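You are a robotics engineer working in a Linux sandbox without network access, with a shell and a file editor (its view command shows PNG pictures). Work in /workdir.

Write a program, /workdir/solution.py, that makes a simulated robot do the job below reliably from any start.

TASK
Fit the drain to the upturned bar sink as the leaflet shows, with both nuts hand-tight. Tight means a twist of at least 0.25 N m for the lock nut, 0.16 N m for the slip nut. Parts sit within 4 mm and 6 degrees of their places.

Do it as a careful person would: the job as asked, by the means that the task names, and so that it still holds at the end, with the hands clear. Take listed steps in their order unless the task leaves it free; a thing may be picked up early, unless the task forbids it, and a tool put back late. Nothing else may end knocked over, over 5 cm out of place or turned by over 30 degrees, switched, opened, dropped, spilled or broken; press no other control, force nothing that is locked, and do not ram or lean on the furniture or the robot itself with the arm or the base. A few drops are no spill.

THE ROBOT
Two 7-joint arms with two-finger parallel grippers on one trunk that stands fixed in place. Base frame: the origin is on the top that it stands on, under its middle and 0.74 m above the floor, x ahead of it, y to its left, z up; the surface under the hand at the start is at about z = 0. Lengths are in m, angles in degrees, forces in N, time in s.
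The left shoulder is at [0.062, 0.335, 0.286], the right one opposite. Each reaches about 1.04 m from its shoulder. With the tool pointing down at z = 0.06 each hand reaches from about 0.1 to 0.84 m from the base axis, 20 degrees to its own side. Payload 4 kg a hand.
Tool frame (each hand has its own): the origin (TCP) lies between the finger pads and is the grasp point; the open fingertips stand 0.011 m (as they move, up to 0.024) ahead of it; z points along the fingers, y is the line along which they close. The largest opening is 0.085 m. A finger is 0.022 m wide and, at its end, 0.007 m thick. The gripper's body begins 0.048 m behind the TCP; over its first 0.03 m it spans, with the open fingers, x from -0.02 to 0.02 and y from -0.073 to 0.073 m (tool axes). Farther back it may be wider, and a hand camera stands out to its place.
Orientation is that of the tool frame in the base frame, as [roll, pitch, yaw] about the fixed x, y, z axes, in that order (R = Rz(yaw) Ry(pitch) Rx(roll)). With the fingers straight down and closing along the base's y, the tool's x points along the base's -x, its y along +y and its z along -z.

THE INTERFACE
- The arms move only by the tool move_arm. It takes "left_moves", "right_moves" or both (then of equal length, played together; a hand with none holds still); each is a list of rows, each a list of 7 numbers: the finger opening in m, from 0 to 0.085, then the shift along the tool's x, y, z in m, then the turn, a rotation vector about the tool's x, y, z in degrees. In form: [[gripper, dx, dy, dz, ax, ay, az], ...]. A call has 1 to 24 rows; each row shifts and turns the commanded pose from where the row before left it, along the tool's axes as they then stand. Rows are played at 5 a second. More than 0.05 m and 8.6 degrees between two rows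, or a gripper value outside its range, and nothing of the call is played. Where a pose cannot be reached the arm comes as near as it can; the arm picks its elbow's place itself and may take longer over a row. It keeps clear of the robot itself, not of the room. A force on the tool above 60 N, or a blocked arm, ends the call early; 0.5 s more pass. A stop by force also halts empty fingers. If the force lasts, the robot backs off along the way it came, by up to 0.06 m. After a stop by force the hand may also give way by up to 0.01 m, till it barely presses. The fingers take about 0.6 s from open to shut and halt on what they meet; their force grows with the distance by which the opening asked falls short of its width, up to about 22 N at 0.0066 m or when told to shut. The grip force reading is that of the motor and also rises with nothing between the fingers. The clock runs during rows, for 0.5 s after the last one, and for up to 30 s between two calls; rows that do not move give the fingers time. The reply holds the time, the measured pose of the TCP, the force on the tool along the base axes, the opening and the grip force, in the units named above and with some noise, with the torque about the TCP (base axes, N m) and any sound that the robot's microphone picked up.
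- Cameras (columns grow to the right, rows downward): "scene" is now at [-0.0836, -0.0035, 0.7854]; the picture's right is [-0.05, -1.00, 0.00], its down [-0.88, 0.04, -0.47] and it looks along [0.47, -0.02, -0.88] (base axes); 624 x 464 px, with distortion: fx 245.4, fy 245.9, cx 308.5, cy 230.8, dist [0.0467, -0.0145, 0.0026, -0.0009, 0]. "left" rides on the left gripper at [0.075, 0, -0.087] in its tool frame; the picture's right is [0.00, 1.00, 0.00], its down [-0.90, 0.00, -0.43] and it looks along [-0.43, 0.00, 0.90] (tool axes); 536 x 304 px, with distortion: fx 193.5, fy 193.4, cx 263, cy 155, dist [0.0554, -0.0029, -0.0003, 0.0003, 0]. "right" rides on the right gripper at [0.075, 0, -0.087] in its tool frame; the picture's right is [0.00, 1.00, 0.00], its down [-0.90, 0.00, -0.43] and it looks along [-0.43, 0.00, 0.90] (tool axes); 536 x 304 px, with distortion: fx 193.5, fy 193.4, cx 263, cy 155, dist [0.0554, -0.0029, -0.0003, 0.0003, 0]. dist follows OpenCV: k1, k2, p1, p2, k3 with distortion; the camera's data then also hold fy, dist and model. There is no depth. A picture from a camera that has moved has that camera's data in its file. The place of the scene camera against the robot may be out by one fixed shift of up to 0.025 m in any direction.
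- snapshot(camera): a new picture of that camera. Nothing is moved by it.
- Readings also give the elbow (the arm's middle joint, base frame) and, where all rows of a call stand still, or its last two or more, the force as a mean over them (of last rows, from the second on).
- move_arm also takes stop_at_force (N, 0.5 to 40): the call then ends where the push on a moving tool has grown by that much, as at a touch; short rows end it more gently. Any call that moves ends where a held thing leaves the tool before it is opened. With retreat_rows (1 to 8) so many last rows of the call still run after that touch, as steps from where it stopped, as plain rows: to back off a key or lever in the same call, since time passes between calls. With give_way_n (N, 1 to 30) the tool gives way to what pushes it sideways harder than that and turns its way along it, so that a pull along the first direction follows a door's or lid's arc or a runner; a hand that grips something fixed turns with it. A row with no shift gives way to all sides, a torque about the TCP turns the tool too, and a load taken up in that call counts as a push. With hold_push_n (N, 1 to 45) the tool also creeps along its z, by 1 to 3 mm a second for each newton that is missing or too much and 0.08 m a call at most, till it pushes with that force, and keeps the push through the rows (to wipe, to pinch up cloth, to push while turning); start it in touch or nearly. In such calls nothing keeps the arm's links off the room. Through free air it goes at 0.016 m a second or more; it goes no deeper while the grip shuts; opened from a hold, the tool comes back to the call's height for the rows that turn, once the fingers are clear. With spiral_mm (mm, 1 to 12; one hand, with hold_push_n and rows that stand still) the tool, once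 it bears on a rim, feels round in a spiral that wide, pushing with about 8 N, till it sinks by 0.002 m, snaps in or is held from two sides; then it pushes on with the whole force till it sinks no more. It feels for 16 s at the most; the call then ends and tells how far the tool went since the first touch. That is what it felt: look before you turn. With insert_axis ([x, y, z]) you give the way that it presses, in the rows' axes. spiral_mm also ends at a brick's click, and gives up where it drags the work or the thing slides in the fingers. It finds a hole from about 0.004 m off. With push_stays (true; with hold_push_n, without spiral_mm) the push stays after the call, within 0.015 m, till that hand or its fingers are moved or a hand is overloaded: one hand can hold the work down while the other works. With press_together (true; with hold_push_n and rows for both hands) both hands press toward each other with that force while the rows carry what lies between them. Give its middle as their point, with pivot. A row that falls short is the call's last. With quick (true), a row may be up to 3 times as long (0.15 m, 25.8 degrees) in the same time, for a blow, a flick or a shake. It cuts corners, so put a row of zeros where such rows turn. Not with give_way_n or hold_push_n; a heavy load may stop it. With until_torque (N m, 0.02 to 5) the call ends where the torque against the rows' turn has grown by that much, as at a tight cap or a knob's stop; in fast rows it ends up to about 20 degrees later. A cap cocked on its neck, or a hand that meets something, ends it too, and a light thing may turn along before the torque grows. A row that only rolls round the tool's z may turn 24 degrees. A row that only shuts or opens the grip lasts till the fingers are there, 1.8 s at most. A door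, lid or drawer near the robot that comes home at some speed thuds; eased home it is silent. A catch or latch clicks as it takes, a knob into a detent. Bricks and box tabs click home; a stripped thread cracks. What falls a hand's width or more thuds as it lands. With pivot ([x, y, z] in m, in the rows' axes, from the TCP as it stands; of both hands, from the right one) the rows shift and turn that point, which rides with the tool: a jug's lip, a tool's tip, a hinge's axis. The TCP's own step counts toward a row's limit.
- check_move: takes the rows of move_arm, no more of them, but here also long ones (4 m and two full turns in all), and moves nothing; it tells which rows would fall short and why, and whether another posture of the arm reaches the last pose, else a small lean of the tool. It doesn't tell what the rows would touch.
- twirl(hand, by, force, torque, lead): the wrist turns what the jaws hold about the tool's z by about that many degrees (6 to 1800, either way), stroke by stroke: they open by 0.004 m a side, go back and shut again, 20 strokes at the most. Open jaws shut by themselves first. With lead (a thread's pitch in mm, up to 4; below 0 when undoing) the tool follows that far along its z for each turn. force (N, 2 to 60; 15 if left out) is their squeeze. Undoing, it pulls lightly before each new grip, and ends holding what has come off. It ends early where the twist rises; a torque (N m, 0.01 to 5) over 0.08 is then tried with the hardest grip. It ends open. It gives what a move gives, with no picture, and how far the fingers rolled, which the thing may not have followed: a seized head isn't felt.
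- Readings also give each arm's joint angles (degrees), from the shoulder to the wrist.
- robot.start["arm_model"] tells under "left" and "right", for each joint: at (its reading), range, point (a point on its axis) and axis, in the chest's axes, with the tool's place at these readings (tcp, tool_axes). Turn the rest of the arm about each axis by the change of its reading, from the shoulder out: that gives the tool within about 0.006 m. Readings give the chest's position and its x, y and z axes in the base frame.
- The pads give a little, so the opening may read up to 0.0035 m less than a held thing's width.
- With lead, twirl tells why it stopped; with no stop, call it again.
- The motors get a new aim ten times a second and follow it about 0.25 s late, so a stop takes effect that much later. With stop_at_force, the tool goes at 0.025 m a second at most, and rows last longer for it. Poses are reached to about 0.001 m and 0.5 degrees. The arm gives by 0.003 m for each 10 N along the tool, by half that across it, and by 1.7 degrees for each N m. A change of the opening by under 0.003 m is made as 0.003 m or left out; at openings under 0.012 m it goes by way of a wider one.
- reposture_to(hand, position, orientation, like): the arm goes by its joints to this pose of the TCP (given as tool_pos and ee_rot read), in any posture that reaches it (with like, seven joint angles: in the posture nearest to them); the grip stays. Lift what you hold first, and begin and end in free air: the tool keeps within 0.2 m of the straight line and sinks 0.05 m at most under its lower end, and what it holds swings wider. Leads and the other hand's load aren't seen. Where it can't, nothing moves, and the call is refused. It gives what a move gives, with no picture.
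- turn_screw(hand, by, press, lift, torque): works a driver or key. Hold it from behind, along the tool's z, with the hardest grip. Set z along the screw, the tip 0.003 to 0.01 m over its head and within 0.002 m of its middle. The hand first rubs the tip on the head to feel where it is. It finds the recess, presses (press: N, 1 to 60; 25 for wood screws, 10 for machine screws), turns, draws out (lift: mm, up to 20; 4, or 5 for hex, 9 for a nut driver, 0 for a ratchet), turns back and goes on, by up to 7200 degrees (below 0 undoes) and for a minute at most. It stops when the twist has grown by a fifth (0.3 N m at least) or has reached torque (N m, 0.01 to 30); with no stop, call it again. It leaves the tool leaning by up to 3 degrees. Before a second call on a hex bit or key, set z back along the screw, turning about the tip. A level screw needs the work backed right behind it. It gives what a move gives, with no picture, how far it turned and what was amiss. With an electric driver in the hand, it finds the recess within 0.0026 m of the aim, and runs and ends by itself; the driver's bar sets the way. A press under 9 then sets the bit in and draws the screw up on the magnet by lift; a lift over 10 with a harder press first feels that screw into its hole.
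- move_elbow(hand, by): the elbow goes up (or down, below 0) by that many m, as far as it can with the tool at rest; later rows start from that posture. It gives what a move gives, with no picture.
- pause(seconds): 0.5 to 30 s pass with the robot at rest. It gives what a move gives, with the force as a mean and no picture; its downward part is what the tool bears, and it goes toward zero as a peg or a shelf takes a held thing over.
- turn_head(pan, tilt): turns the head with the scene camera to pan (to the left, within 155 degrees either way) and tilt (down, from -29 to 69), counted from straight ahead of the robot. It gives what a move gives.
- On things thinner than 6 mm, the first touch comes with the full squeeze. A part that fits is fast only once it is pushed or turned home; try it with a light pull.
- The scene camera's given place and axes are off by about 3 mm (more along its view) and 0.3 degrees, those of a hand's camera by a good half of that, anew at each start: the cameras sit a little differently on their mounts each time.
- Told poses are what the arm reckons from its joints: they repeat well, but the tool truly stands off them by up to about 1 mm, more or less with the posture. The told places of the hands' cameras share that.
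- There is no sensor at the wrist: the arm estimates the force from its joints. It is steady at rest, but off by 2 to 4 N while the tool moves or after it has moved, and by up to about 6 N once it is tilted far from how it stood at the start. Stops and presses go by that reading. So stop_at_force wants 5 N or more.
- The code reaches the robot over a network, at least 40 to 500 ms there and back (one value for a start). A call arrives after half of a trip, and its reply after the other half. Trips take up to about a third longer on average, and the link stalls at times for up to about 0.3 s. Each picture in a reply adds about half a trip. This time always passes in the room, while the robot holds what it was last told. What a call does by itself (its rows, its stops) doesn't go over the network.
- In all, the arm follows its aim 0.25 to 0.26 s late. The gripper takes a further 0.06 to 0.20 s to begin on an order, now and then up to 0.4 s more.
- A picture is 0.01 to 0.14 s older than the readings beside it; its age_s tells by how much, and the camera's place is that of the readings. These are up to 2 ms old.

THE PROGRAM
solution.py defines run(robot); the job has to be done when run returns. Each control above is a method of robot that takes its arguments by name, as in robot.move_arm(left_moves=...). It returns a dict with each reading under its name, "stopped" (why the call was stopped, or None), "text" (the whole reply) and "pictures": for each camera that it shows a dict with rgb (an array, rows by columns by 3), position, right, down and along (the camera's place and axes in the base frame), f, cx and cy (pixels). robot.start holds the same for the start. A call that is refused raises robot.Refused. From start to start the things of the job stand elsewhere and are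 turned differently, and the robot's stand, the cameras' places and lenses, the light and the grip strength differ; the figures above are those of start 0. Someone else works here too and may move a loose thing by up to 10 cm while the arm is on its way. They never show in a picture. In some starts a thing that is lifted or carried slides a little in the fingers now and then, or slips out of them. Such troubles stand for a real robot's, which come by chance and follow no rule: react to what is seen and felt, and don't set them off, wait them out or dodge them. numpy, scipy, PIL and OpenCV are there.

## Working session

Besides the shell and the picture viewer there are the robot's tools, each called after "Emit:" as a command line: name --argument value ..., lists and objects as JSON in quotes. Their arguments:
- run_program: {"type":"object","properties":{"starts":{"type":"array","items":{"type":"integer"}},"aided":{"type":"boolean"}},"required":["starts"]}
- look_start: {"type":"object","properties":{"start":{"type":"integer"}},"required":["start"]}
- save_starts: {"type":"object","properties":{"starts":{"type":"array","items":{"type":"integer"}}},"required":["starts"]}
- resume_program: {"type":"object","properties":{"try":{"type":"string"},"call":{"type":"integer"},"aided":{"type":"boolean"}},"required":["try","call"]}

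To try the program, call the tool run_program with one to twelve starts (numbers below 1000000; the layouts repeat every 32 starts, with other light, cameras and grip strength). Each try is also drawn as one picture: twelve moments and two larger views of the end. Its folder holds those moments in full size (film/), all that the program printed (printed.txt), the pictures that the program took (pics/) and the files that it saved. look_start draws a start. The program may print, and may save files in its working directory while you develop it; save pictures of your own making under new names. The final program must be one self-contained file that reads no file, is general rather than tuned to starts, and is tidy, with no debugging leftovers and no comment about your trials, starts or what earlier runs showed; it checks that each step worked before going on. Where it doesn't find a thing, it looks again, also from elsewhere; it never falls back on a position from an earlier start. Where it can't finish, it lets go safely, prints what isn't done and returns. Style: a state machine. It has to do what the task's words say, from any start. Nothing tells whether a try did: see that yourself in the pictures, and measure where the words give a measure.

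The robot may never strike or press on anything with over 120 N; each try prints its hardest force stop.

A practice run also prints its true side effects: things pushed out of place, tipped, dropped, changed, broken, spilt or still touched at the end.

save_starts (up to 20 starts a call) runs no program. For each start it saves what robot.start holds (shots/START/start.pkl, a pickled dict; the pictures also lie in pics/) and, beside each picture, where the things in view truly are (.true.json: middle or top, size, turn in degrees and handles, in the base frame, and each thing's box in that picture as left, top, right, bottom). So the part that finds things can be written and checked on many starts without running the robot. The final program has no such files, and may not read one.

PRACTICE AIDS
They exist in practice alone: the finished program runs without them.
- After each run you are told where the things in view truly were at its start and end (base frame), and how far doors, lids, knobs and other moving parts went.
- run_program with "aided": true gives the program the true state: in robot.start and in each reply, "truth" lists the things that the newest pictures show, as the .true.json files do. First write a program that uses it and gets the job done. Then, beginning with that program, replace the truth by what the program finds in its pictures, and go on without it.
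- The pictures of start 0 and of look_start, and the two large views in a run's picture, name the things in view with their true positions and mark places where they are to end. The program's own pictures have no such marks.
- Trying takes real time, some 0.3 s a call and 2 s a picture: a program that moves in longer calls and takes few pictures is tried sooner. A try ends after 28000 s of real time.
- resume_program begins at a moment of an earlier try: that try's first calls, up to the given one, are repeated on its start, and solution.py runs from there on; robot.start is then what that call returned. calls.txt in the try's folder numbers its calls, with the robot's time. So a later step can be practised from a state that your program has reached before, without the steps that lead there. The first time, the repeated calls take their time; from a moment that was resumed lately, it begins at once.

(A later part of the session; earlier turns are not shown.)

```bash
cd /workdir && sed -n 1,420p src/g_job.py
```

```text
# ---------------------------------------------------------------------------- the job

YAWS = range(0, 360, 15)
LEANS = range(-48, 49, 8)
MOST_SLANT = 36             # of the hand to a part that it puts on
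FLAT_LEAN = 55              # of the hand at a ring that lies flat
MOST_STEPS = 60             # states entered for one part before the job is given up
LOCK_TORQUE = 0.38
LONG_STROKE, SHORT_STROKE = (90, 0.3), (30, 0.4)    # swing, and the torque at which it ends early
STROKE_LEAN, STROKE_OPENING = 45, 0.072


def jaw_pose(base, yaw, lean, width, grip, rise=0.0022):
    """The tool pose that closes on the axis of base with the fingertips grip above it.

    Leaning fingertips cross the axis no more than rise above their low corner."""
    R, side, slope = attitude(yaw, lean), (1 if lean >= 0 else -1), np.radians(abs(lean))
    inset = min(PAD_WIDTH / 2 * np.cos(slope), rise / max(np.tan(slope), 1e-6))
    corner = grip * UP - side * inset * heading(yaw)
    return base.carrying(Pose(corner - R @ [-side * PAD_WIDTH / 2, 0, fingertip(width)], R))


def views(target, distance, leans, yaws=YAWS):
    """Tool poses whose camera looks at the target from that distance."""
    attitudes = [attitude(yaw, lean) for lean in leans for yaw in yaws]
    return [Pose(target - R @ (CAMERA + distance * CAMERA_VIEW), R) for R in attitudes]


def differ(pose, other, shift, tilt):
    return length(pose.p - other.p) > shift or angle_between(pose.axis, other.axis) > tilt


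def sidelong(part, slant):
    """Whether the slip nut is held so that the palm passes beside the tailpiece, not over it."""
    return (np.abs(slant - STROKE_LEAN) < 7) & (part is SLIP_NUT)


def awkward(part, slant):
    """Whether a part that is held at this slant has to be taken anew before it is put on."""
    return (np.abs(slant) > MOST_SLANT) & (part not in RINGS) & ~sidelong(part, slant)


def ring_grasps(room, part, pose, footings):
    """Pinches of a ring's wall, and a cost for each.

    Where it lies on the ground, only the corners of steeply leaning fingers catch its edges."""
    frame, poses, costs = Pose(pose.p, tipped_to(pose.axis)), [], []
    for spoke, cost in zip(SPOKES, footings):
        wall, within = frame.outward(np.outer([WALL, WALL - 0.025], heading(spoke)))
        leans = LEANS if wall[2] - room.ground(within) > 0.012 else [FLAT_LEAN] + [0] * (part is GASKET)
        for side, lean in itertools.product((-90, 90), leans):
            poses.append(jaw_pose(Pose(wall, frame.R), spoke + side, lean, part.width, 0.0, 0.0008))
            costs.append(cost + 3 * (leans is not LEANS))
    return poses, np.array(costs)


def lip_grasps(pose):
    """Pinches of the upturned shell's lip, leaning so far that the wrist can turn it over."""
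    frame = Pose(pose.p, tipped_to(-pose.axis))
    poses = [jaw_pose(Pose(frame.outward(WALL * heading(spoke)), frame.R), spoke + side, lean,
                      WALL_WIDTH, -0.007, 0.005)
             for spoke in SPOKES if abs(frame.R[2] @ heading(spoke)) < 0.2
             for side in (-90, 90) for lean in (62, 52)]
    return poses, np.zeros(len(poses))


def round_grasps(part, pose):
    """Grasps across a part that stands, stands on its head or lies on its side, and their costs."""
    yaws, leans, grip = YAWS, LEANS, part.grip
    if upright(pose) or part is SHELL:
        base = Pose(pose.p, tipped_to(pose.axis))
    elif pose.axis[2] < -0.7:
        base = Pose(pose.outward(part.height * UP), tipped_to(-pose.axis))
        leans, grip = (60, 50, 30, 0), 0.03 if part is TAILPIECE else 0.002
    else:
        middle = pose.outward(part.height / 2 * UP)
        base = Pose(middle, np.eye(3))
        yaws, leans, grip = bearing(pose.axis) + np.array([0, 180]), range(-50, 61, 10), -0.012
    rise = 0.0008 if part is WASHER else 0.0022       # its spigot is short
    poses = [jaw_pose(base, yaw, lean, span(part, pose), grip, rise) for yaw in yaws for lean in leans]
    return poses, np.zeros(len(poses))


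class Job:
    """The state machine. Each state is a method that gives the next state."""

    def __init__(self, robot):
        self.link = Link(robot)
        self.arms = [Arm(self.link, name) for name in HANDS]
        self.room = Room([arm.shoulder for arm in self.arms], robot.start["head pan, tilt"][0])
        for arm, other in zip(self.arms, self.arms[::-1]):
            arm.room, arm.other = self.room, other
        self.arm = self.arms[0]     # the arm at work
        self.tight = set()
        self.missed = set()         # parts that a whole search did not turn up
        self.footings = None        # how well the present ring can be pinched at each of SPOKES
        self.witness = None         # the picture in which the present part was last seen
        self.mishaps = []           # part and tool pose of each grasp that came to nothing
        self.ghosts = []            # part and place of each sighting that a closer look belied

    @property
    def undone(self):
        return [part for part in PARTS
                if part not in (self.tight if part in TIGHT_SEAT else self.room.fitted)]

    @property
    def part(self):
        return self.undone[0]

    def run(self):
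        state, steps = self.survey, Counter()
        while self.undone and state != self.finish and steps[self.part] < MOST_STEPS:
            steps[self.part] += 1
            try:
                state = state()
            except Setback as setback:
                print(f"Setback: {setback}.")
                state = self.recover
        self.finish()

    # ---- choosing an arm and a pose

    def choose(self, poses, extra=lambda arm: 0.0, arms=None, margin=ROOMY, **context):
        """Take the arm that suits one of these poses best. Gives its best poses in order."""
        options = []
        for arm in arms or self.arms:
            cost = (arm.burden(poses, margin, alone=True, **context) + extra(arm)
                    + np.array([arm.aim.apart(pose)[1] for pose in poses]) / 300)
            order = [k for k in np.argsort(cost)[:8] if np.isfinite(cost[k])]
            if order:
                options.append((cost[order[0]] + 0.5 * (arm is not self.arm), arm, order))
        if not options:
            raise NoWay("neither hand can get to where it is needed")
        _, self.arm, order = min(options, key=rating)
        places = [poses[order[0]].p, poses[order[0]].outward(-WRIST * UP)]
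        if not self.park(self.arm.other, places):       # the arm at work may bar its way
            self.park(self.arm)
            self.park(self.arm.other, places)
        return [poses[k] for k in order]

    def park(self, arm, places=()):
        """Take an arm away from the sink and the other arm's work at places. Tells if it went."""
        other = arm.other
        reaches = np.array([self.room.sink.p, other.aim.p, *places]) - other.shoulder
        bearings, spans = np.array(sorted((bearing(reach), length(reach[:2])) for reach in reaches)).T
        busy = np.vstack([other.shoulder + np.linspace(0, np.interp(a, bearings, spans) * heading(a), 6)
                          for a in [*bearings, *np.arange(bearings[0], bearings[-1], 15)]])[:, :2]

        def crowding(pose):
            wrist = pose.outward(-WRIST * UP)
            taken = np.vstack([np.linspace(arm.elbows(wrist), wrist, 4), pose.p])[:, :2]
            return excess(0.42 - length(taken[:, None] - busy).min(axis=1), 0.08).sum()

        poses = [arm.from_polar(around, out, 0.38, 0, 0)
                 for around in range(-135, 136, 15) for out in (0.17, 0.25, 0.33, 0.41)]
        cost = arm.burden(poses, ROOMY, alone=True) + [
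            crowding(pose) + length(pose.p - arm.shoulder) + length(pose.p - arm.aim.p) for pose in poses]
        if arm.aim.p[2] < 0.35 or crowding(arm.aim) > cost.min() + 0.3:
            try:
                arm.travel([poses[k] for k in np.argsort(cost)[:5]])
            except NoWay:
                return False
        return True

    def look(self, target, distance, leans=(25, 10, 0), arms=None, yaws=YAWS):
        """A picture of the target from a hand's camera, at that distance if there is room."""
        poses = [pose for more in (0, 0.07, 0.2) for pose in views(target, distance + more, leans, yaws)]
        costs = [self.room.behind_sink(target + circle(0.04, 0), eye).sum()
                 + 120 * (length(eye - target) - distance)
                 for eye in (pose.outward(CAMERA) for pose in poses)]
        goals = self.choose(poses, lambda arm: costs, arms, opening=WIDEST)
        if not self.arm.calibrated:
            self.calibrate()
        self.arm.travel(goals, opening=WIDEST)
        picture = self.arm.picture()
        self.room.note(picture)
        return picture

    def calibrate(self):
        """Look at the sink's pads from three sides, to learn how the hand's camera sits."""
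        arm, room, seen = self.arm, self.room, []
        outward = bearing(room.sink.p - arm.shoulder)
        for side in (-80, 0, 80):
            poses = views(room.sink.p, max(0.24, room.stack_top() + 0.03), (25, 12, 0),
                          outward + side + np.array([0, -20, 20]))
            cost = arm.burden(poses, ROOMY, WIDEST)
            if np.isfinite(cost.min()):
                arm.travel([poses[k] for k in np.argsort(cost)[:3]], opening=WIDEST)
                picture = arm.picture()
                room.note(picture)
                if locate_sink(room, picture):
                    outline = pad_outline(room.sink, picture.camera.p, room.stack(), 0.002)
                    seen.append((picture, picture.edges(outline, room.sink, 1.5)))
        if seen:
            arm.mount = calibrate(room, seen)
        arm.calibrated = True

    def find_sink(self, picture, held=()):
        if not locate_sink(self.room, picture, held):
            raise Setback("the sink does not show under the hand")

    def scene_picture(self, pan=None):
        if pan is not None:
            self.link.call("turn_head", pan=float(np.clip(pan, -100, 100)), tilt=60.0)
            self.room.pan = self.link.readings["head pan, tilt"][0]
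        return Picture(self.link.call("snapshot", camera="scene")["pictures"]["scene"], np.zeros(6))

    def note_waiting(self, picture):
        """Update where the later parts are, as far as a hand's picture shows them."""
        room = self.room
        for part in self.undone[1:]:
            if part in room.fitted:
                continue
            known = room.loose.get(part)
            pose = known and sight(room, picture, part, known.p, 0.04)
            pose = pose or sight(room, picture, part, picture.camera.p, 0.45)
            if pose:
                room.loose[part], room.last_seen[part] = pose, pose.p
            elif known and picture.shows_table(known.outward(part.cloud)):
                del room.loose[part]
        room.note(picture)

    # ---- the states

    def survey(self):
        """Find the sink and the parts, with the arms out of the way."""
        pictures = itertools.chain((self.scene_picture(pan) for pan in (None, 0, -35, 35)),
                                   (arm.picture() for arm in self.arms))
        picture = next((p for p in pictures if locate_sink(self.room, p)), None)
        if picture is None:
            print("The sink is nowhere to be seen.")
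            return self.finish
        self.room.note(picture)
        for arm in sorted(self.arms, key=lambda arm: length(arm.aim.p - arm.shoulder)):
            self.park(arm)
        pictures = (picture, self.scene_picture())
        self.room.note(pictures[1])
        for part in PARTS:
            match, pose = max((best_match(self.room, picture, part) for picture in pictures),
                              key=rating)
            if match > FAR_MATCH:
                self.room.loose[part], self.room.last_seen[part] = pose, pose.p
        return self.find

    def leads(self, part):
        """Places at which to look for a part, the likely ones first."""
        room, shun = self.room, []
        near = room.last_seen.get(part, room.sink.p)
        if part in room.last_seen:
            yield near
            shun.append(near)
        for pan in (None, bearing(near), bearing(near) - 45, bearing(near) + 45):
            for arm in (self.arm, self.arm.other):
                self.park(arm, [near])
            pose = sight(room, self.scene_picture(pan), part, thorough=pan is not None, shun=shun)
            if pose:
                yield pose.p
                shun.append(pose.p)
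        places = room.cells[6::14, 6::14].reshape(-1, 3)
        places = places[(room.inside(places) > 0.03) & (room.beside_sink(places) > 0)]
        yield from [room.sink.p, *places[np.argsort(length(places - near))]]

    def search(self, picture, near, reach, witness=None):
        """Search a hand's picture thoroughly for the present part. Gives match and pose."""
        ghosts = [place for part, place in self.ghosts if part is self.part]
        shun = [place for place in ghosts if sum(length(np.array(ghosts) - place) < 0.02) > 1]
        return best_match(self.room, picture, self.part, near, reach, True, shun, witness)

    def spot(self, picture, near, reach):
        """Note the present part if it shows in a picture, and in a second one if there is doubt."""
        part, room = self.part, self.room
        match, pose = self.search(picture, near, reach)
        if match > CLOSE_MATCH and doubtful(pose):
            room.loose[part], witness = pose, picture
            try:
                picture = self.look(pose.p, 0.29, yaws=witness.hand.yaw + np.arange(60, 301, 15))
            finally:
                del room.loose[part]
            match, pose = self.search(picture, pose.p, 0.2, witness)
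        if match < CLOSE_MATCH:
            return None
        self.note_found(picture, pose)
        self.note_waiting(picture)
        return pose

    def find(self):
        """Get a close look at the next part."""
        part, room = self.part, self.room
        room.loose.pop(part, None)
        for lead in self.leads(part):
            over_sink = room.beside_sink(lead * [1, 1, 0]) < 0
            target = np.array([*lead[:2], min(lead[2], room.stack_top()) if over_sink else 0.0])
            with suppress(NoWay):
                picture = self.look(target, 0.29)
                if over_sink:
                    locate_sink(room, picture)
                if self.spot(picture, target, 0.22):
                    return self.fetch
        print(f"The {part.name} is nowhere to be seen.")
        if part in self.missed:
            return self.finish
        self.missed.add(part)
        self.ghosts.clear()
        return self.check

    def note_found(self, picture, pose):
        room = self.room
        room.loose = {part: at for part, at in room.loose.items() if length(at.p - pose.p) > 0.025}
        room.loose[self.part], room.last_seen[self.part] = pose, pose.p
        self.witness = picture
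        if self.part in RINGS and picture.opening > 0.06:
            self.footings = footing(picture, pose)

    def look_again(self, picture, sure, enough):
        """The present part's pose from closer by, or None. A match under sure starts a search."""
        part, before = self.part, self.room.loose[self.part]
        match, pose = fit_resting(self.room, picture, part, before)
        if match < sure:
            better, other = self.search(picture, before.p, 0.15, self.witness)
            if better > max(match + 0.05, CLOSE_MATCH):
                match, pose = better, other
        if match < enough:
            self.ghosts.append((part, before.p))
            return None
        self.note_found(picture, pose)
        return pose

    def hidden(self, hand):
        """Whether the sink hides the present part from the camera of a hand at this pose."""
        points = self.room.loose[self.part].outward(self.part.cloud[::5])
        return self.room.behind_sink(points, hand.outward(CAMERA)).mean() > 0.3

    def grasps(self, opening):
        """Choose an arm for the present part. Gives grasps after which it reaches the outlet."""
        part, pose = self.part, self.room.loose[self.part]
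        poses, costs = (ring_grasps(self.room, part, pose, self.footings) if part in RINGS
                        else lip_grasps(pose) if pinched(part, pose) else round_grasps(part, pose))
        held = np.array([pose.axis @ grasp.R for grasp in poses])
        slants = np.round(np.degrees(np.arctan2(held[:, 0], -held[:, 2])))
        costs += [sum(6 * np.all(np.less(grasp.apart(failed), (0.03, 25)))
                      for thing, failed in self.mishaps if thing is part) for grasp in poses]
        costs += [10 * self.hidden(grasp) for grasp in poses]
        if upright(pose):
            usual = excess(np.abs(slants), 11 if part in RINGS + (WASHER,) else 18) + 6 * (part is SLIP_NUT)
            costs += np.where(sidelong(part, slants), slants / 16, usual) + 8 * awkward(part, slants)
        else:
            costs += excess(np.abs(slants) - 45, 15)
        above = self.room.on_outlet(self.room.stack_top() + 0.03)

        def extra(arm):
            def burden(poses):
                return arm.burden(poses, SNUG, opening, part, alone=True)

            onward = {slant: burden([jaw_pose(above, yaw, slant, part.width, part.grip)
                                     for yaw in YAWS]).min() for slant in set(slants)}
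            return (costs + burden([backed(grasp, STANDOFF) for grasp in poses]) / 3
                    + [min(onward[slant], 30) * upright(pose) for slant in slants])

        return self.choose(poses, extra, margin=SNUG, opening=opening, without=part)

    def pick(self):
        """Take the present part, with one look from just behind the grasp and one from there."""
        part, room = self.part, self.room
        pose = room.loose[part]
        opening = 0.032 if pinched(part, pose) else min(span(part, pose) + 0.022, WIDEST)
        goals = [backed(grasp, STANDOFF) for grasp in self.grasps(opening)]
        arm = self.arm
        if not arm.calibrated:
            self.calibrate()
        self.mishaps.append((part, backed(goals[0], -STANDOFF)))
        goal = arm.travel(goals, lambda goal: [backed(goal, -STANDOFF)], opening=WIDEST)
        self.mishaps[-1] = (part, backed(goal, -STANDOFF))
        picture = arm.picture()
        self.note_waiting(picture)
        seen = self.look_again(picture, 0.78 if upright(pose) else 0.9, CLOSE_MATCH)
        if seen is None:
            return self.find
        if differ(seen, pose, 0.006, 8):
            self.mishaps.pop()
            return self.pick
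        self.reach_round(seen, backed(goal, -STANDOFF).moved(seen.p - pose.p), opening)
        there = seen if self.hidden(arm.pose) else self.look_again(arm.picture(), 0.55, 0.4)
        if there is None or differ(there, seen, 0.005, 12):
            arm.go([goal], step=0.015)
            return self.pick if there else self.find
        arm.grasp(part, seen)
        self.mishaps.pop()
        del room.loose[part]
        on_drain = room.on_drain(part, seen)
        if not on_drain:
            arm.withdraw()
        elif arm.feel_toward(arm.aim.moved(max(room.stack_top() + 0.015 - seen.p[2], 0.01) * UP), 12):
            arm.release(opening)
            raise Setback(f"the {part.name} does not come off the drain")
        return self.set_aside if awkward(part, arm.slant) or (on_drain and part in PERCHED) else self.place

    def reach_round(self, pose, grasp, opening):
        """Feel the way to a grasp. At a ring the fingertips go on down, past it or to the ground."""
        arm, part = self.arm, self.part
        arm.jaws = opening
        arm.settle(backed(grasp, STANDOFF - 0.02))
        touched = arm.feel_toward(grasp, force=10)
        if touched and length(arm.pose.p - grasp.p) > 0.007:
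            arm.go([backed(grasp, STANDOFF)], step=0.015)
            raise Setback(f"the fingers met something on the way to the {part.name}")
        if part in RINGS:
            if touched or arm.feel_toward(grasp.moved(-0.007 * pose.axis), force=7, step=0.002):
                arm.go([arm.aim.moved(-0.0028 * UP)])
        elif touched:
            arm.rise(0.002)
        else:
            arm.settle(grasp)

    def set_aside(self):
        """Put the part down to take it anew; see meanwhile to what it was to rest on."""
        self.put_down()
        return self.check if self.part in PERCHED else self.find

    def put_down(self):
        """Put the held part on a clear spot of the table, as nearly upright as the hand can."""
```

```bash
cd /workdir && sed -n 420,680p src/g_job.py
```

```text
        """Put the held part on a clear spot of the table, as nearly upright as the hand can."""
        arm, part, poses, costs = self.arm, self.arm.load, [], []
        leans = {np.clip(arm.slant, -most, most) for most in (75, 65, 57, 50, 40, 20)}
        for spot, lean, yaw, gap in itertools.product(
                self.room.clearings(arm.aim.p)[:24:3], leans, range(0, 360, 30), (0.002, 0.012)):
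            R = attitude(yaw, lean)
            poses.append(Pose(lying(part, spot, R @ arm.held.axis).p + gap * UP - R @ arm.held.p, R))
            costs.append(abs(arm.slant - lean) / 2 + 100 * gap + 3 * length(spot - arm.aim.p))
        goals = self.choose(poses, lambda arm: np.array(costs), [arm], SNUG)
        above = arm.travel([goal.moved(0.04 * UP) for goal in goals],
                           lambda goal: [backed(goal.moved(-0.04 * UP), by) for by in (0, STANDOFF)])
        arm.feel_toward(above.moved(-0.041 * UP), force=6)
        self.room.loose[part] = arm.pose.carrying(arm.held)
        self.room.last_seen[part] = self.room.loose[part].p
        arm.release(arm.opening + 0.024)
        arm.go([backed(arm.aim, STANDOFF)], step=0.015)

    def over_outlet(self, yaw, z):
        """The tool pose that holds the part upright on the outlet's axis, its foot at z."""
        R = attitude(yaw, self.arm.slant)
        return Pose(self.room.on_outlet(z).p - R @ self.arm.held.p, R)

    def release_height(self, yaw):
        """How far down the held part can be taken before the hand would meet the drain."""
        part, level = self.part, self.over_outlet(yaw, 0.0)
        if part in RINGS:
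            return 0.159 - level.outward(gripper_blocks(part.width)[0])[:, 2].min()
        if sidelong(part, self.arm.slant):      # just over the tailpiece's flange
            return part.seat + 0.006
        palm = level.outward([[-0.02, 0, PALM], [0.02, 0, PALM]])[:, 2].min()
        return max(part.seat, self.room.stack_top() + 0.005 - palm)

    def line_up(self, yaw, z):
        """Bring the held part over the outlet, as the hand's camera shows them both."""
        arm = self.arm
        for _ in range(4):
            picture = arm.picture()
            arm.held = fit_held(picture, self.part, arm.held)
            self.find_sink(picture, [(self.part, arm.pose.carrying(arm.held))])
            goal = self.over_outlet(yaw, z)
            if length((goal.p - arm.pose.p)[:2]) < 0.008 and arm.pose.apart(goal)[1] < 3:
                return
            arm.settle(goal)

    def place(self):
        """Lower the held part onto the outlet and let it go."""
        arm, part = self.arm, self.part
        hover = self.room.stack_top() + 0.025
        # A low camera in line with the pads has one below its view and the other behind the part.
        in_line = np.abs([heading(yaw) @ self.room.sink.R[:, 0] for yaw in YAWS]) * (arm.slant < -10)
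        goals = self.choose([self.over_outlet(yaw, hover) for yaw in YAWS],
                            lambda arm: excess(in_line - 0.7, 0.15), [arm], SNUG)
        yaw = arm.travel(goals, lambda goal: [self.over_outlet(goal.yaw, self.release_height(goal.yaw))]).yaw
        for shift in [np.zeros(3), *circle(0.0012, 0, 4), *circle(0.0022, 0, 6)]:
            self.line_up(yaw, hover)
            lowest = self.release_height(yaw)
            arm.settle(self.over_outlet(yaw, hover - 0.016).moved(shift))
            press = 0.004 * (lowest == part.seat)
            arm.feel_toward(self.over_outlet(yaw, lowest - press).moved(shift), force=7, step=0.003)
            if arm.pose.outward(arm.held.p)[2] < lowest + 0.004:
                self.room.last_seen[part] = self.room.on_outlet(part.seat).p
                arm.release(0.017 if part in RINGS else arm.opening + 0.014)
                self.lift_clear(part.seat + part.height)
                return self.check
            arm.go([self.over_outlet(yaw, hover - 0.01)], step=0.01)
        print(f"The {part.name} does not go on as it is held.")
        return self.set_aside

    def lift_clear(self, top=0.0):
        tips = self.arm.aim.outward(np.vstack(gripper_blocks(self.arm.jaws)[:2]))[:, 2].min()
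        self.arm.rise(max(self.room.stack_top(), top) + 0.025 - tips)

    def check(self):
        """See whether the present part sits in its place, and whether the one before still does."""
        part, room = self.part, self.room
        room.loose.pop(part, None)
        room.fitted[part] = part.seat       # so that the hand keeps clear of it
        try:
            picture = self.look(room.on_outlet(part.seat).p, 0.22, (-22, -12))
        finally:
            del room.fitted[part]
        locate_sink(room, picture)
        pose = fit_seated(room, picture, part)
        if pose:
            self.note_found(picture, pose)
        pose = pose or self.spot(picture, room.sink.p, 0.15)
        if pose and seated(room, part, pose):
            del room.loose[part]
            room.fitted[part] = part.seat
            return self.next_step()
        print(f"The {part.name} is not in its place.")
        if part in PERCHED and not (pose and room.on_drain(part, pose)):
            below = PARTS[PARTS.index(part) - 1]
            there = fit_seated(room, picture, below)
            if there is None or not seated(room, below, there):
                del room.fitted[below]
                room.last_seen[below] = room.on_outlet(below.seat).p
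                return self.check
        return self.fetch if pose else self.find

    def next_step(self):
        if self.part not in self.room.fitted:
            return self.find
        return self.tighten_lock_nut if self.part is LOCK_NUT else self.tighten_slip_nut

    def fetch(self):
        """Choose how to deal with the present part where it was found."""
        part, pose = self.part, self.room.loose[self.part]
        round_outlet = length((pose.p - self.room.sink.p)[:2]) < 0.021 and pose.p[2] < OUTLET_TOP
        return self.press_ring if part in RINGS and round_outlet else self.pick

    def press_ring(self):
        """Press the high side of a cocked ring down the outlet's cone, with the fingers shut."""
        part, room = self.part, self.room
        ring = room.loose.pop(part)
        spoke = bearing(-ring.axis)
        high = ring.p + tipped_to(ring.axis) @ ((WALL + 0.007) * heading(spoke))
        low = room.on_outlet(part.seat - 0.002).p + (WALL + 0.007) * heading(spoke)

        def path(yaw):
            return [Pose(point + fingertip(0) * UP, attitude(yaw))
                    for point in (np.array([*high[:2], OUTLET_TOP + 0.02]), high + 0.012 * UP, low)]

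        goals = self.choose([path(spoke + side)[0] for side in (0, 180)], margin=SNUG, opening=0.002)
        yaw = self.arm.travel(goals, lambda goal: path(goal.yaw), opening=0.002).yaw
        for pose in path(yaw)[1:]:
            if self.arm.feel_toward(pose, force=12):
                break
        self.lift_clear()
        return self.check

    def run_down(self, rolled):
        """Note that the present nut was turned. Tells whether it may be right down by now."""
        nut, fitted = self.part, self.room.fitted
        fitted[nut] = max(fitted[nut] - PITCH * rolled / 360, TIGHT_SEAT[nut])
        return fitted[nut] < TIGHT_SEAT[nut] + 0.002

    def tighten_lock_nut(self):
        """Run the lock nut down from above, a turn at a time, till it is tight."""
        room, tight = self.room, TIGHT_SEAT[LOCK_NUT]

        def grip_at(yaw, lift=0.0):
            z = max(room.fitted[LOCK_NUT] + 0.0028, tight + 0.0042)
            return jaw_pose(room.on_outlet(z + lift), yaw, 0, LOCK_NUT.width, 0)

        goals = self.choose([grip_at(yaw, 0.04) for yaw in YAWS], margin=SNUG, opening=0.075,
                            extra=lambda arm: [abs(wrap(yaw - bearing(room.sink.p - arm.shoulder))) / 40
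                                               for yaw in YAWS])
        arm = self.arm
        yaw = arm.travel(goals, lambda goal: [grip_at(goal.yaw)], opening=0.075).yaw
        for _ in range(8):
            self.find_sink(arm.picture())
            arm.settle(grip_at(yaw, min(max(arm.pose.p[2] - grip_at(yaw).p[2], 0), 0.02)))
            if arm.feel_toward(grip_at(yaw), force=10):
                raise Setback("the fingers met something on the way to the lock nut")
            rolled, stopped = arm.twirl(360, LOCK_TORQUE)
            if self.run_down(rolled) and stopped:
                self.lift_clear()
                self.tight.add(LOCK_NUT)
                return self.find
        del room.fitted[LOCK_NUT]
        raise Setback("the lock nut does not come tight")

    def stroke_arc(self, first, lean, swing=LONG_STROKE[0]):
        base = self.room.on_outlet(max(self.room.fitted[SLIP_NUT] - 0.002, TIGHT_SEAT[SLIP_NUT]))
        return [jaw_pose(base, yaw, lean, SLIP_NUT.width, 0.0025)
                for yaw in first - np.arange(0, swing + 1, 7.5)]

    def tighten_slip_nut(self):
        """Turn the slip nut by strokes from the side, as the tailpiece stands in the way above."""
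        arcs = [self.stroke_arc(yaw, lean) for yaw in YAWS for lean in (STROKE_LEAN, -STROKE_LEAN)]

        def ways_in(arms=None):
            return self.choose([backed(arc[0], 0.06) for arc in arcs], arms=arms, margin=SNUG,
                               opening=STROKE_OPENING, extra=lambda arm: [
                                   arm.burden(arc, 0.0, STROKE_OPENING, SLIP_NUT, True).max()
                                   for arc in arcs])

        ways_in()
        arm = self.arm
        self.find_sink(self.look(self.room.sink.p, 0.32, (0, -12, -22), [arm]))
        start = arm.travel(ways_in([arm]), lambda goal: self.stroke_arc(goal.yaw, goal.lean),
                           opening=STROKE_OPENING)
        arm.settle(backed(self.stroke_arc(start.yaw, start.lean)[0], 0.05))
        if arm.feel_toward(self.stroke_arc(start.yaw, start.lean)[0], force=10):
            raise Setback("the fingers met something on the way to the slip nut")
        stops = 0
        for _ in range(40):
            # The torque reading drifts over a long swing, so two short ones have to bear a stop out.
            swing, torque = SHORT_STROKE if stops else LONG_STROKE
            arc = self.stroke_arc(start.yaw, start.lean, swing)
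            arm.settle(arc[0])
            rolled, stopped = arm.stroke(arc, SLIP_NUT.width, torque)
            arm.set_jaws(STROKE_OPENING)
            stops = stops + 1 if self.run_down(rolled) and stopped else 0
            if stops == 3:
                arm.go([backed(arm.aim, 0.06)], step=0.015)
                self.tight.add(SLIP_NUT)
                return self.finish
            arm.go([pose for pose in arc[::-1] if wrap(pose.yaw - arm.aim.yaw) > -1] or arc[:1])
        del room.fitted[SLIP_NUT]
        raise Setback("the slip nut does not come tight")

    def free_hand(self):
        """Open the hand a little if it carries nothing, and draw it back from the work."""
        arm = self.arm
        arm.aim = arm.pose
        if not arm.load:
            arm.set_jaws(max(arm.opening + 0.008, arm.jaws))
        if self.at_drain():
            self.lift_clear()
        elif arm.aim.p[2] < 0.1:
            arm.withdraw()

    def at_drain(self):
        return length((self.arm.aim.p - self.room.sink.p)[:2]) < 0.1

    def recover(self):
        """Free the hand after a setback, and go on from how things stand."""
        part, room = self.part, self.room
        if not room.last_seen:
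            return self.survey
        with suppress(Setback):
            self.free_hand()
        if self.arm.load:
            return self.set_aside
        if part in room.fitted and room.fitted[part] < part.seat - 0.001:       # on its thread
            return self.next_step()
        return self.check if self.at_drain() or part in room.fitted else self.find

    def let_go(self):
        """Put down what the hand holds: on a clear spot, or else straight below."""
        arm = self.arm
        with suppress(Setback):
            if arm.load:
                self.put_down()
        if arm.load:
            with suppress(Setback):
                arm.feel_toward(arm.aim.moved(-arm.pose.outward(arm.held.p)[2] * UP), force=6)
            arm.release(arm.opening + 0.014)
        self.free_hand()

    def finish(self):
        """Take the hands away and say how things stand."""
        if self.room.sink:
            with suppress(Setback):
                self.let_go()
            for arm in (self.arm, self.arm.other, self.arm):
                with suppress(Setback):
                    self.park(arm)
        for part in self.undone:
            print(f"Not done: the {part.name} is not {'tight' if part in self.room.fitted else 'fitted'}.")
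        if not self.undone:
            print("The drain is fitted and both nuts are tight.")


def run(robot):
    Job(robot).run()
```

```bash
cd /workdir && cat src/e_arm.py
```

```text
# ---------------------------------------------------------------------------- the arms

UPPER_ARM, FOREARM, WRIST = 0.421, 0.314, 0.3095
# Balls that cover the hand behind its palm, with its camera: x, y, z and radius.
HAND_BALLS = np.array([(0.083, -0.01, -0.10, 0.026), (0.083, 0.01, -0.10, 0.026),
                       (0.06, -0.025, -0.16, 0.03), (0.06, 0.025, -0.16, 0.03),
                       (-0.035, 0, -0.103, 0.028), (0, 0, -0.11, 0.04), (0, 0, -0.16, 0.045),
                       (0, 0, -0.21, 0.045), (0, 0, -0.26, 0.045), (0, 0, -0.31, 0.05)])
SNUG, ROOMY = 0.003, 0.018      # least gap to other things at a grasp, and on the way
STANDOFF = 0.075                # from the last look at a part to the grasp


def backed(pose, by):
    return pose.moved(-by * pose.axis)


class Setback(Exception):
    """A step did not work; the job has to look how things stand and try again."""


class NoWay(Setback):
    """A hand cannot get to where it is needed. Nothing was moved."""


class Link:
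    """The robot's controls and its latest readings."""

    def __init__(self, robot):
        self.robot = robot
        self.readings = robot.start

    def call(self, control, **arguments):
        try:
            reply = getattr(self.robot, control)(**arguments)
        except self.robot.Refused as refusal:
            raise Setback(f"{control} was refused: {refusal}") from refusal
        if "left_tool_pos" in reply:
            self.readings = reply
        return reply


class Arm:
    def __init__(self, link, name):
        self.link, self.name = link, name
        self.sense = 1 if name == "right" else -1       # of the first and the last joint
        start = link.readings
        self.shoulder = np.add(start["chest position"], start["arm_model"][name]["point"][1])
        self.shoulder[:2] = start["arm_model"][name]["point"][0][:2]
        self.room = self.other = None
        self.aim = self.pose            # the commanded pose, which the rows build on
        self.jaws = WIDEST
        self.mount = np.zeros(6)
        self.calibrated = False
        self.load = self.held = None    # the part in the jaws, and its pose in the tool frame
        self.gripped = 0.0              # the opening at which the jaws closed on it

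    def reading(self, name):
        return self.link.readings[f"{self.name}_{name}"]

    @property
    def pose(self):
        axes = Rotation.from_euler("xyz", self.reading("ee_rot"), degrees=True).as_matrix()
        return Pose(np.array(self.reading("tool_pos"), float), axes)

    @property
    def opening(self):
        return self.reading("opening")

    @property
    def joints(self):
        return np.array(self.reading("joint angles"), float)

    @property
    def slant(self):
        """The lean of the tool at which the held part stands upright."""
        return np.degrees(np.arctan2(self.held.axis[0], -self.held.axis[2]))

    def picture(self):
        data = self.link.call("snapshot", camera=self.name)["pictures"][self.name]
        return Picture(data, self.mount, self.pose, self.opening)

    def links(self):
        """Cylinders that cover this arm as it stands."""
        pose, elbow = self.pose, np.array(self.reading("elbow"))
        wrist = pose.p - WRIST * pose.axis
        return [rod(self.shoulder, elbow, 0.05), rod(elbow, wrist, 0.05),
                rod(wrist, pose.outward([0.03, 0, -0.06]), 0.075)]

    # ---- planning

    def elbows(self, wrists):
        """Where the elbow is for each place of the wrist, when it is kept high."""
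        reach = wrists - self.shoulder
        span = length(reach)
        cosine = (UPPER_ARM ** 2 + span ** 2 - FOREARM ** 2) / (2 * UPPER_ARM * span)
        rise = (np.arcsin(reach[..., 2] / span) + np.arccos(np.clip(cosine, -1, 1)))[..., None]
        return self.shoulder + UPPER_ARM * (np.cos(rise) * unit(reach * [1, 1, 0]) + np.sin(rise) * UP)

    def balls(self, poses, opening=None):
        """Middles and radii of balls that cover the hand, its load and the forearm at each pose."""
        corners = gripper_blocks(self.jaws_width() if opening is None else opening)
        if self.load:
            corners += [self.held.outward(circle(r, z)) for r, z, _ in self.load.profile[1::2]]
        balls = np.vstack([np.pad(np.vstack(corners), ((0, 0), (0, 1))), HAND_BALLS])
        p, R = np.array([pose.p for pose in poses]), np.array([pose.R for pose in poses])
        wrist = p - WRIST * R[:, :, 2]
        elbow = self.elbows(wrist)
        points = np.concatenate([p[:, None] + np.einsum("nij,kj->nki", R, balls[:, :3]),
                                 np.stack([elbow, (elbow + wrist) / 2], axis=1)], axis=1)
        return points, np.append(balls[:, 3], [0.05, 0.05])

    def closes_in(self, poses):
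        """Whether a path comes close to the other arm, and closer than at its start."""
        points, radii = self.balls([self.aim] + poses)
        gaps = np.min([cylinder_gap(points, *link) - radii for link in self.other.links()], axis=(0, 2))
        return gaps.min() < min(gaps[0] - 0.005, SNUG)

    def burden(self, poses, margin, opening=None, without=None, alone=False, passing=False):
        """A cost for each tool pose: infinite out of reach or within margin of something.

        The part named by without is no obstacle; with alone, the other arm will make way.
        With a roomy margin, the hand must also keep out of all that is not known to be free."""
        p, R = np.array([pose.p for pose in poses]), np.array([pose.R for pose in poses])
        wrist = p - WRIST * R[:, :, 2]
        reach, elbow = wrist - self.shoulder, self.elbows(wrist)
        span = length(reach)
        bend = np.degrees(np.arccos(np.clip(np.sum(unit(wrist - elbow) * R[:, :, 2], axis=1), -1, 1)))
        twist = np.abs(wrap(bearing(R[:, :, 1].T) + 90 - bearing(reach.T))) * (not passing)

        points, radii = self.balls(poses, opening)
        other = [(self.other.shoulder, UP, 0.3, 0.05)] if alone else self.other.links()
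        gaps = np.min(self.room.gaps(points, without, other) - radii, axis=-1)
        over_table = np.min(points[..., 2] - radii, axis=1) + Room.SINKAGE
        to_edge = np.min(self.room.inside(points) - radii, axis=1)
        to_unknown = self.room.unknown(points, radii)
        doubt = excess(0.04 - to_edge, 0.02) + excess(0.035 - to_unknown, 0.02).sum(axis=0)

        cost = (excess(0.30 - span, 0.025) + excess(span - 0.65, 0.04) + excess(bend - 95, 12)
                + excess(35 - bend, 7) + excess(twist - 80, 35) + excess(0.03 - gaps, 0.012).sum(axis=0)
                + doubt * (5 if passing else 1))
        fits = ((span > 0.258) & (span < 0.718) & (bend < 113) & (twist < 150)
                & (np.abs(bearing(reach.T)) < 165) & (gaps.min(axis=0) > margin) & (over_table > margin)
                & (to_unknown.min(axis=0) > margin - 0.008))
        return np.where(fits, cost, np.inf)

    def jaws_width(self):
        return self.opening if self.load else self.jaws

    def polar(self, pose):
        """A pose as the wrist's bearing and distance from the shoulder, height, twist and lean."""
        reach = pose.p - WRIST * pose.axis - self.shoulder
        return np.array([bearing(reach), length(reach[:2]), pose.p[2],
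                         wrap(pose.yaw - bearing(reach)), pose.lean])

    def from_polar(self, around, out, z, twist, lean):
        R = attitude(around + twist, lean)
        p = self.shoulder + out * heading(around) + WRIST * R[:, 2]
        return Pose(np.array([p[0], p[1], z]), R)

    def sweep(self, first, last, lowest):
        """Poses between two polar poses. Those out of reach sink, but not below lowest."""
        swing = min(7, 3 / max(first[1], last[1]))
        count = 1 + int(np.max(np.abs(last - first) / (swing, 0.03, 0.04, 15, 10)))
        steps = np.linspace(first, last, count + 1)[1:]
        _, out, z, _, lean = steps.T
        ceiling = (self.shoulder[2] + np.sqrt(np.maximum(0.7 ** 2 - out ** 2, 0))
                   - WRIST * np.cos(np.radians(lean)))
        steps[:, 2] = np.minimum(z, np.maximum(ceiling, lowest))
        return [self.from_polar(*step) for step in steps]

    def routes(self, goal):
        """Ways to the goal, best first: up, round the shoulder, and down."""
        first, last = self.polar(self.aim), self.polar(goal)
        wound = self.sense * self.joints[6]
        first[3] = wound + wrap(first[3] - wound)
        high = max(first[2], last[2], 0.37)
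        found = []
        for start, end, out in itertools.product(
                {min(first[2] + rise, high) for rise in (0, 0.05, 0.11, 0.2, 1)},
                {min(last[2] + rise, high) for rise in (0, 0.08, 1)}, (None, 0.19, 0.3, 0.42)):
            if out and min(start, end) < high:
                continue
            stops = [np.array([*first[:2], start, *first[3:]]), np.array([*last[:2], end, *last[3:]])]
            if out:
                stops[1:1] = [np.array([stop[0], out, high, stop[3], 0]) for stop in stops]
            up = self.sweep(first, stops[0], first[2]) if start > first[2] else []
            across = [pose for a, b in zip(stops, stops[1:])
                      for pose in self.sweep(a, b, min(first[2], last[2]))]
            route = up + across + (self.sweep(stops[-1], last, last[2]) if end > last[2] else [])
            cost = self.crossing_cost(route[:-1], goal)
            if min(pose.p[2] for pose in across) > high - 0.001 and not (out or self.closes_in(route)):
                cost = min(cost, 1000)      # above everything on the table: the last resort
            travel = sum(length(b.p - a.p) for a, b in zip([self.aim] + route, route))
            found.append((cost + 2 * travel, route[:-1] + [goal]))
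        return [route for cost, route in sorted(found, key=rating) if np.isfinite(cost)]

    def crossing_cost(self, poses, goal):
        """The cost of passing these poses; straight above the ends a snug gap will do."""
        if not poses:
            return 0.0
        at_ends = [min(length((pose.p - end.p)[:2]) + end.apart(pose)[1] / 200
                       for end in (self.aim, goal)) < 0.02 for pose in poses]
        cost = self.burden(poses, np.where(at_ends, -0.001, ROOMY), passing=True)
        cost = np.where(at_ends & np.isfinite(cost), 0, cost)
        return cost.max() / 2 + cost.sum() / 5

    # ---- moving

    def rows(self, poses):
        steps = [b.seen_from(a) for a, b in zip([self.aim] + poses, poses)]
        return [[float(v) for v in (self.jaws, *step.p,
                                    *Rotation.from_matrix(step.R).as_rotvec(degrees=True))]
                for step in steps]

    def can_follow(self, poses):
        poses = poses[::-1][::-(-len(poses) // 24)][::-1]
        try:
            reply = self.link.call("check_move", **{f"{self.name}_moves": self.rows(poses)})
        except Setback:
            return False
        return "would fall short" not in reply["text"]

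    def follow(self, poses, step=0.035, swing=8.0, **guards):
        """Play a path. Gives why it was stopped, if it was."""
        aims = []
        for a, b in zip([self.aim] + poses, poses):
            count = int(np.max(np.divide(a.apart(b), (step, swing)))) + 1
            aims += [a.toward(b, (k + 1) / count) for k in range(count)]
        for k in range(0, len(aims), 24):
            batch = aims[k:k + 24]
            reply = self.link.call("move_arm", **{f"{self.name}_moves": self.rows(batch)}, **guards)
            far, angle = self.pose.apart(batch[-1])
            self.aim = self.pose if reply["stopped"] or far > 0.002 or angle > 1.5 else batch[-1]
            self.check_hold(reply)
            if reply["stopped"] or far > 0.012 or angle > 6:
                return reply["stopped"] or "the arm fell short"
        return None

    def go(self, poses, **pace):
        stopped = self.follow(poses, **pace)
        if stopped:
            raise Setback(f"the {self.name} arm was stopped: {stopped}")

    def settle(self, goal):
        """Go straight to a nearby pose and take out what is left of the error."""
        self.go([goal, goal], step=0.015, swing=5)
        far, angle = self.pose.apart(goal)
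        if far > 0.0008 or angle > 0.8:
            self.aim = self.pose
            self.go([goal, goal])

    def route_to(self, goal, then=()):
        """A route that the arm can follow, and the poses after it; None if there is none."""
        return next((route for route in self.routes(goal)[:3]
                     if self.can_follow(route + list(then))), None)

    def travel(self, goals, onward=lambda goal: (), opening=None):
        """Go to the first of these poses that can be got to, and be gone on from."""
        self.jaws = opening or self.jaws
        for goal in goals:
            route = self.route_to(goal, onward(goal))
            if route:
                for k in range(0, len(route), 9):
                    self.go(route[k:k + 9], step=0.03 if self.load else 0.045)
                    self.straighten()
                self.go([goal])
                return goal
        raise NoWay(f"the {self.name} hand has no way to where it is needed")

    def straighten(self):
        """Bring a strayed elbow back up, so that the arm stands as it was planned."""
        wrist = self.aim.outward(-WRIST * UP)
        around, upper = bearing(wrist - self.shoulder), self.elbows(wrist) - self.shoulder
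        regular = [self.sense * around, np.degrees(np.arctan2(upper @ heading(around), upper[2])), 0]
        for _ in range(int((abs(self.joints[2]) + 15) // 35)):
            like = self.joints
            like[:3] += min(1, 35 / (abs(like[2]) + 1)) * (regular - like[:3])
            try:
                reply = self.link.call(
                    "reposture_to", hand=self.name, position=self.aim.p.tolist(), like=like.tolist(),
                    orientation=Rotation.from_matrix(self.aim.R).as_euler("xyz", degrees=True).tolist())
            except Setback:
                return
            if reply["stopped"]:
                self.aim = self.pose
            self.check_hold(reply)

    def feel_toward(self, goal, force=8.0, step=0.005):
        """Go slowly toward a pose. Tells whether something was touched on the way."""
        stopped = self.follow([goal], step=step, stop_at_force=force)
        if stopped and "force" not in stopped:
            raise Setback(f"the {self.name} arm was stopped: {stopped}")
        return bool(stopped)

    def rise(self, by):
        self.go([self.aim.moved(max(by, 0) * UP)], step=0.02)

    def withdraw(self):
        """Leave a low spot: upward, or backward if the robot's own body is above."""
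        if self.can_follow([self.aim.moved(z * UP) for z in (0.03, 0.07, 0.12)]):
            self.rise(0.04)
        else:
            self.go([self.aim.moved(0.005 * UP), backed(self.aim, STANDOFF)], step=0.02)

    def set_jaws(self, opening):
        self.jaws = min(opening, WIDEST)
        self.follow([self.aim])

    def grasp(self, part, pose):
        """Shut the jaws on a part that has this pose."""
        self.set_jaws(0.0)
        if not -0.004 < self.opening - span(part, pose) < 0.0025:
            raise Setback(f"the jaws did not close on the {part.name}")
        held = pose.seen_from(self.pose)
        middle = held.outward(part.height / 2 * UP)
        middle[1] = np.sign(middle[1]) * WALL if pinched(part, pose) else 0.0
        axis = unit(held.axis * [1, 0, 1])
        self.held = Pose(middle - part.height / 2 * axis, frame_along(axis))
        self.load, self.gripped = part, self.opening
        self.room.lifted.add(part)

    def release(self, opening):
        self.load = None
        self.set_jaws(opening)

    def twirl(self, by, torque):
        """Screw a nut on from above. Gives how far the fingers rolled and if the twist rose."""
        before = self.joints[6]
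        reply = self.link.call("twirl", hand=self.name, by=by, torque=torque, lead=1000 * PITCH)
        self.aim, self.jaws = self.pose, max(self.opening, 0.072)
        wound = self.sense * (self.joints[6] - before)
        self.go([Pose(self.aim.p, self.aim.R @ turn(share * wound * UP)) for share in (0.3, 0.6, 1)])
        if reply["stopped"] and "twist" not in reply["stopped"]:
            raise Setback(f"the nut could not be turned: {reply['stopped']}")
        return reply["fingers rolled"], bool(reply["stopped"])

    def stroke(self, arc, width, torque):
        """Shut the jaws and swing along an arc. Gives the angle swung and if the twist rose."""
        self.set_jaws(0.0)
        if abs(self.opening - width) > 0.008:
            raise Setback("the jaws did not close on the nut")
        stopped = self.follow(arc[1:], until_torque=torque)
        if stopped and "torque" not in stopped and "twist" not in stopped:
            raise Setback(f"the nut could not be turned: {stopped}")
        if abs(self.opening - width) > 0.008:
            raise Setback("the jaws slid off the nut")
        return abs(wrap(self.pose.yaw - arc[0].yaw)), bool(stopped)

    def check_hold(self, reply):
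        if self.load and ("left the tool" in (reply["stopped"] or "") or self.opening < 0.5 * self.gripped):
            part, self.load = self.load, None
            self.room.last_seen[part] = self.pose.outward(self.held.p)
            raise Setback(f"the {part.name} slipped out of the jaws")
```

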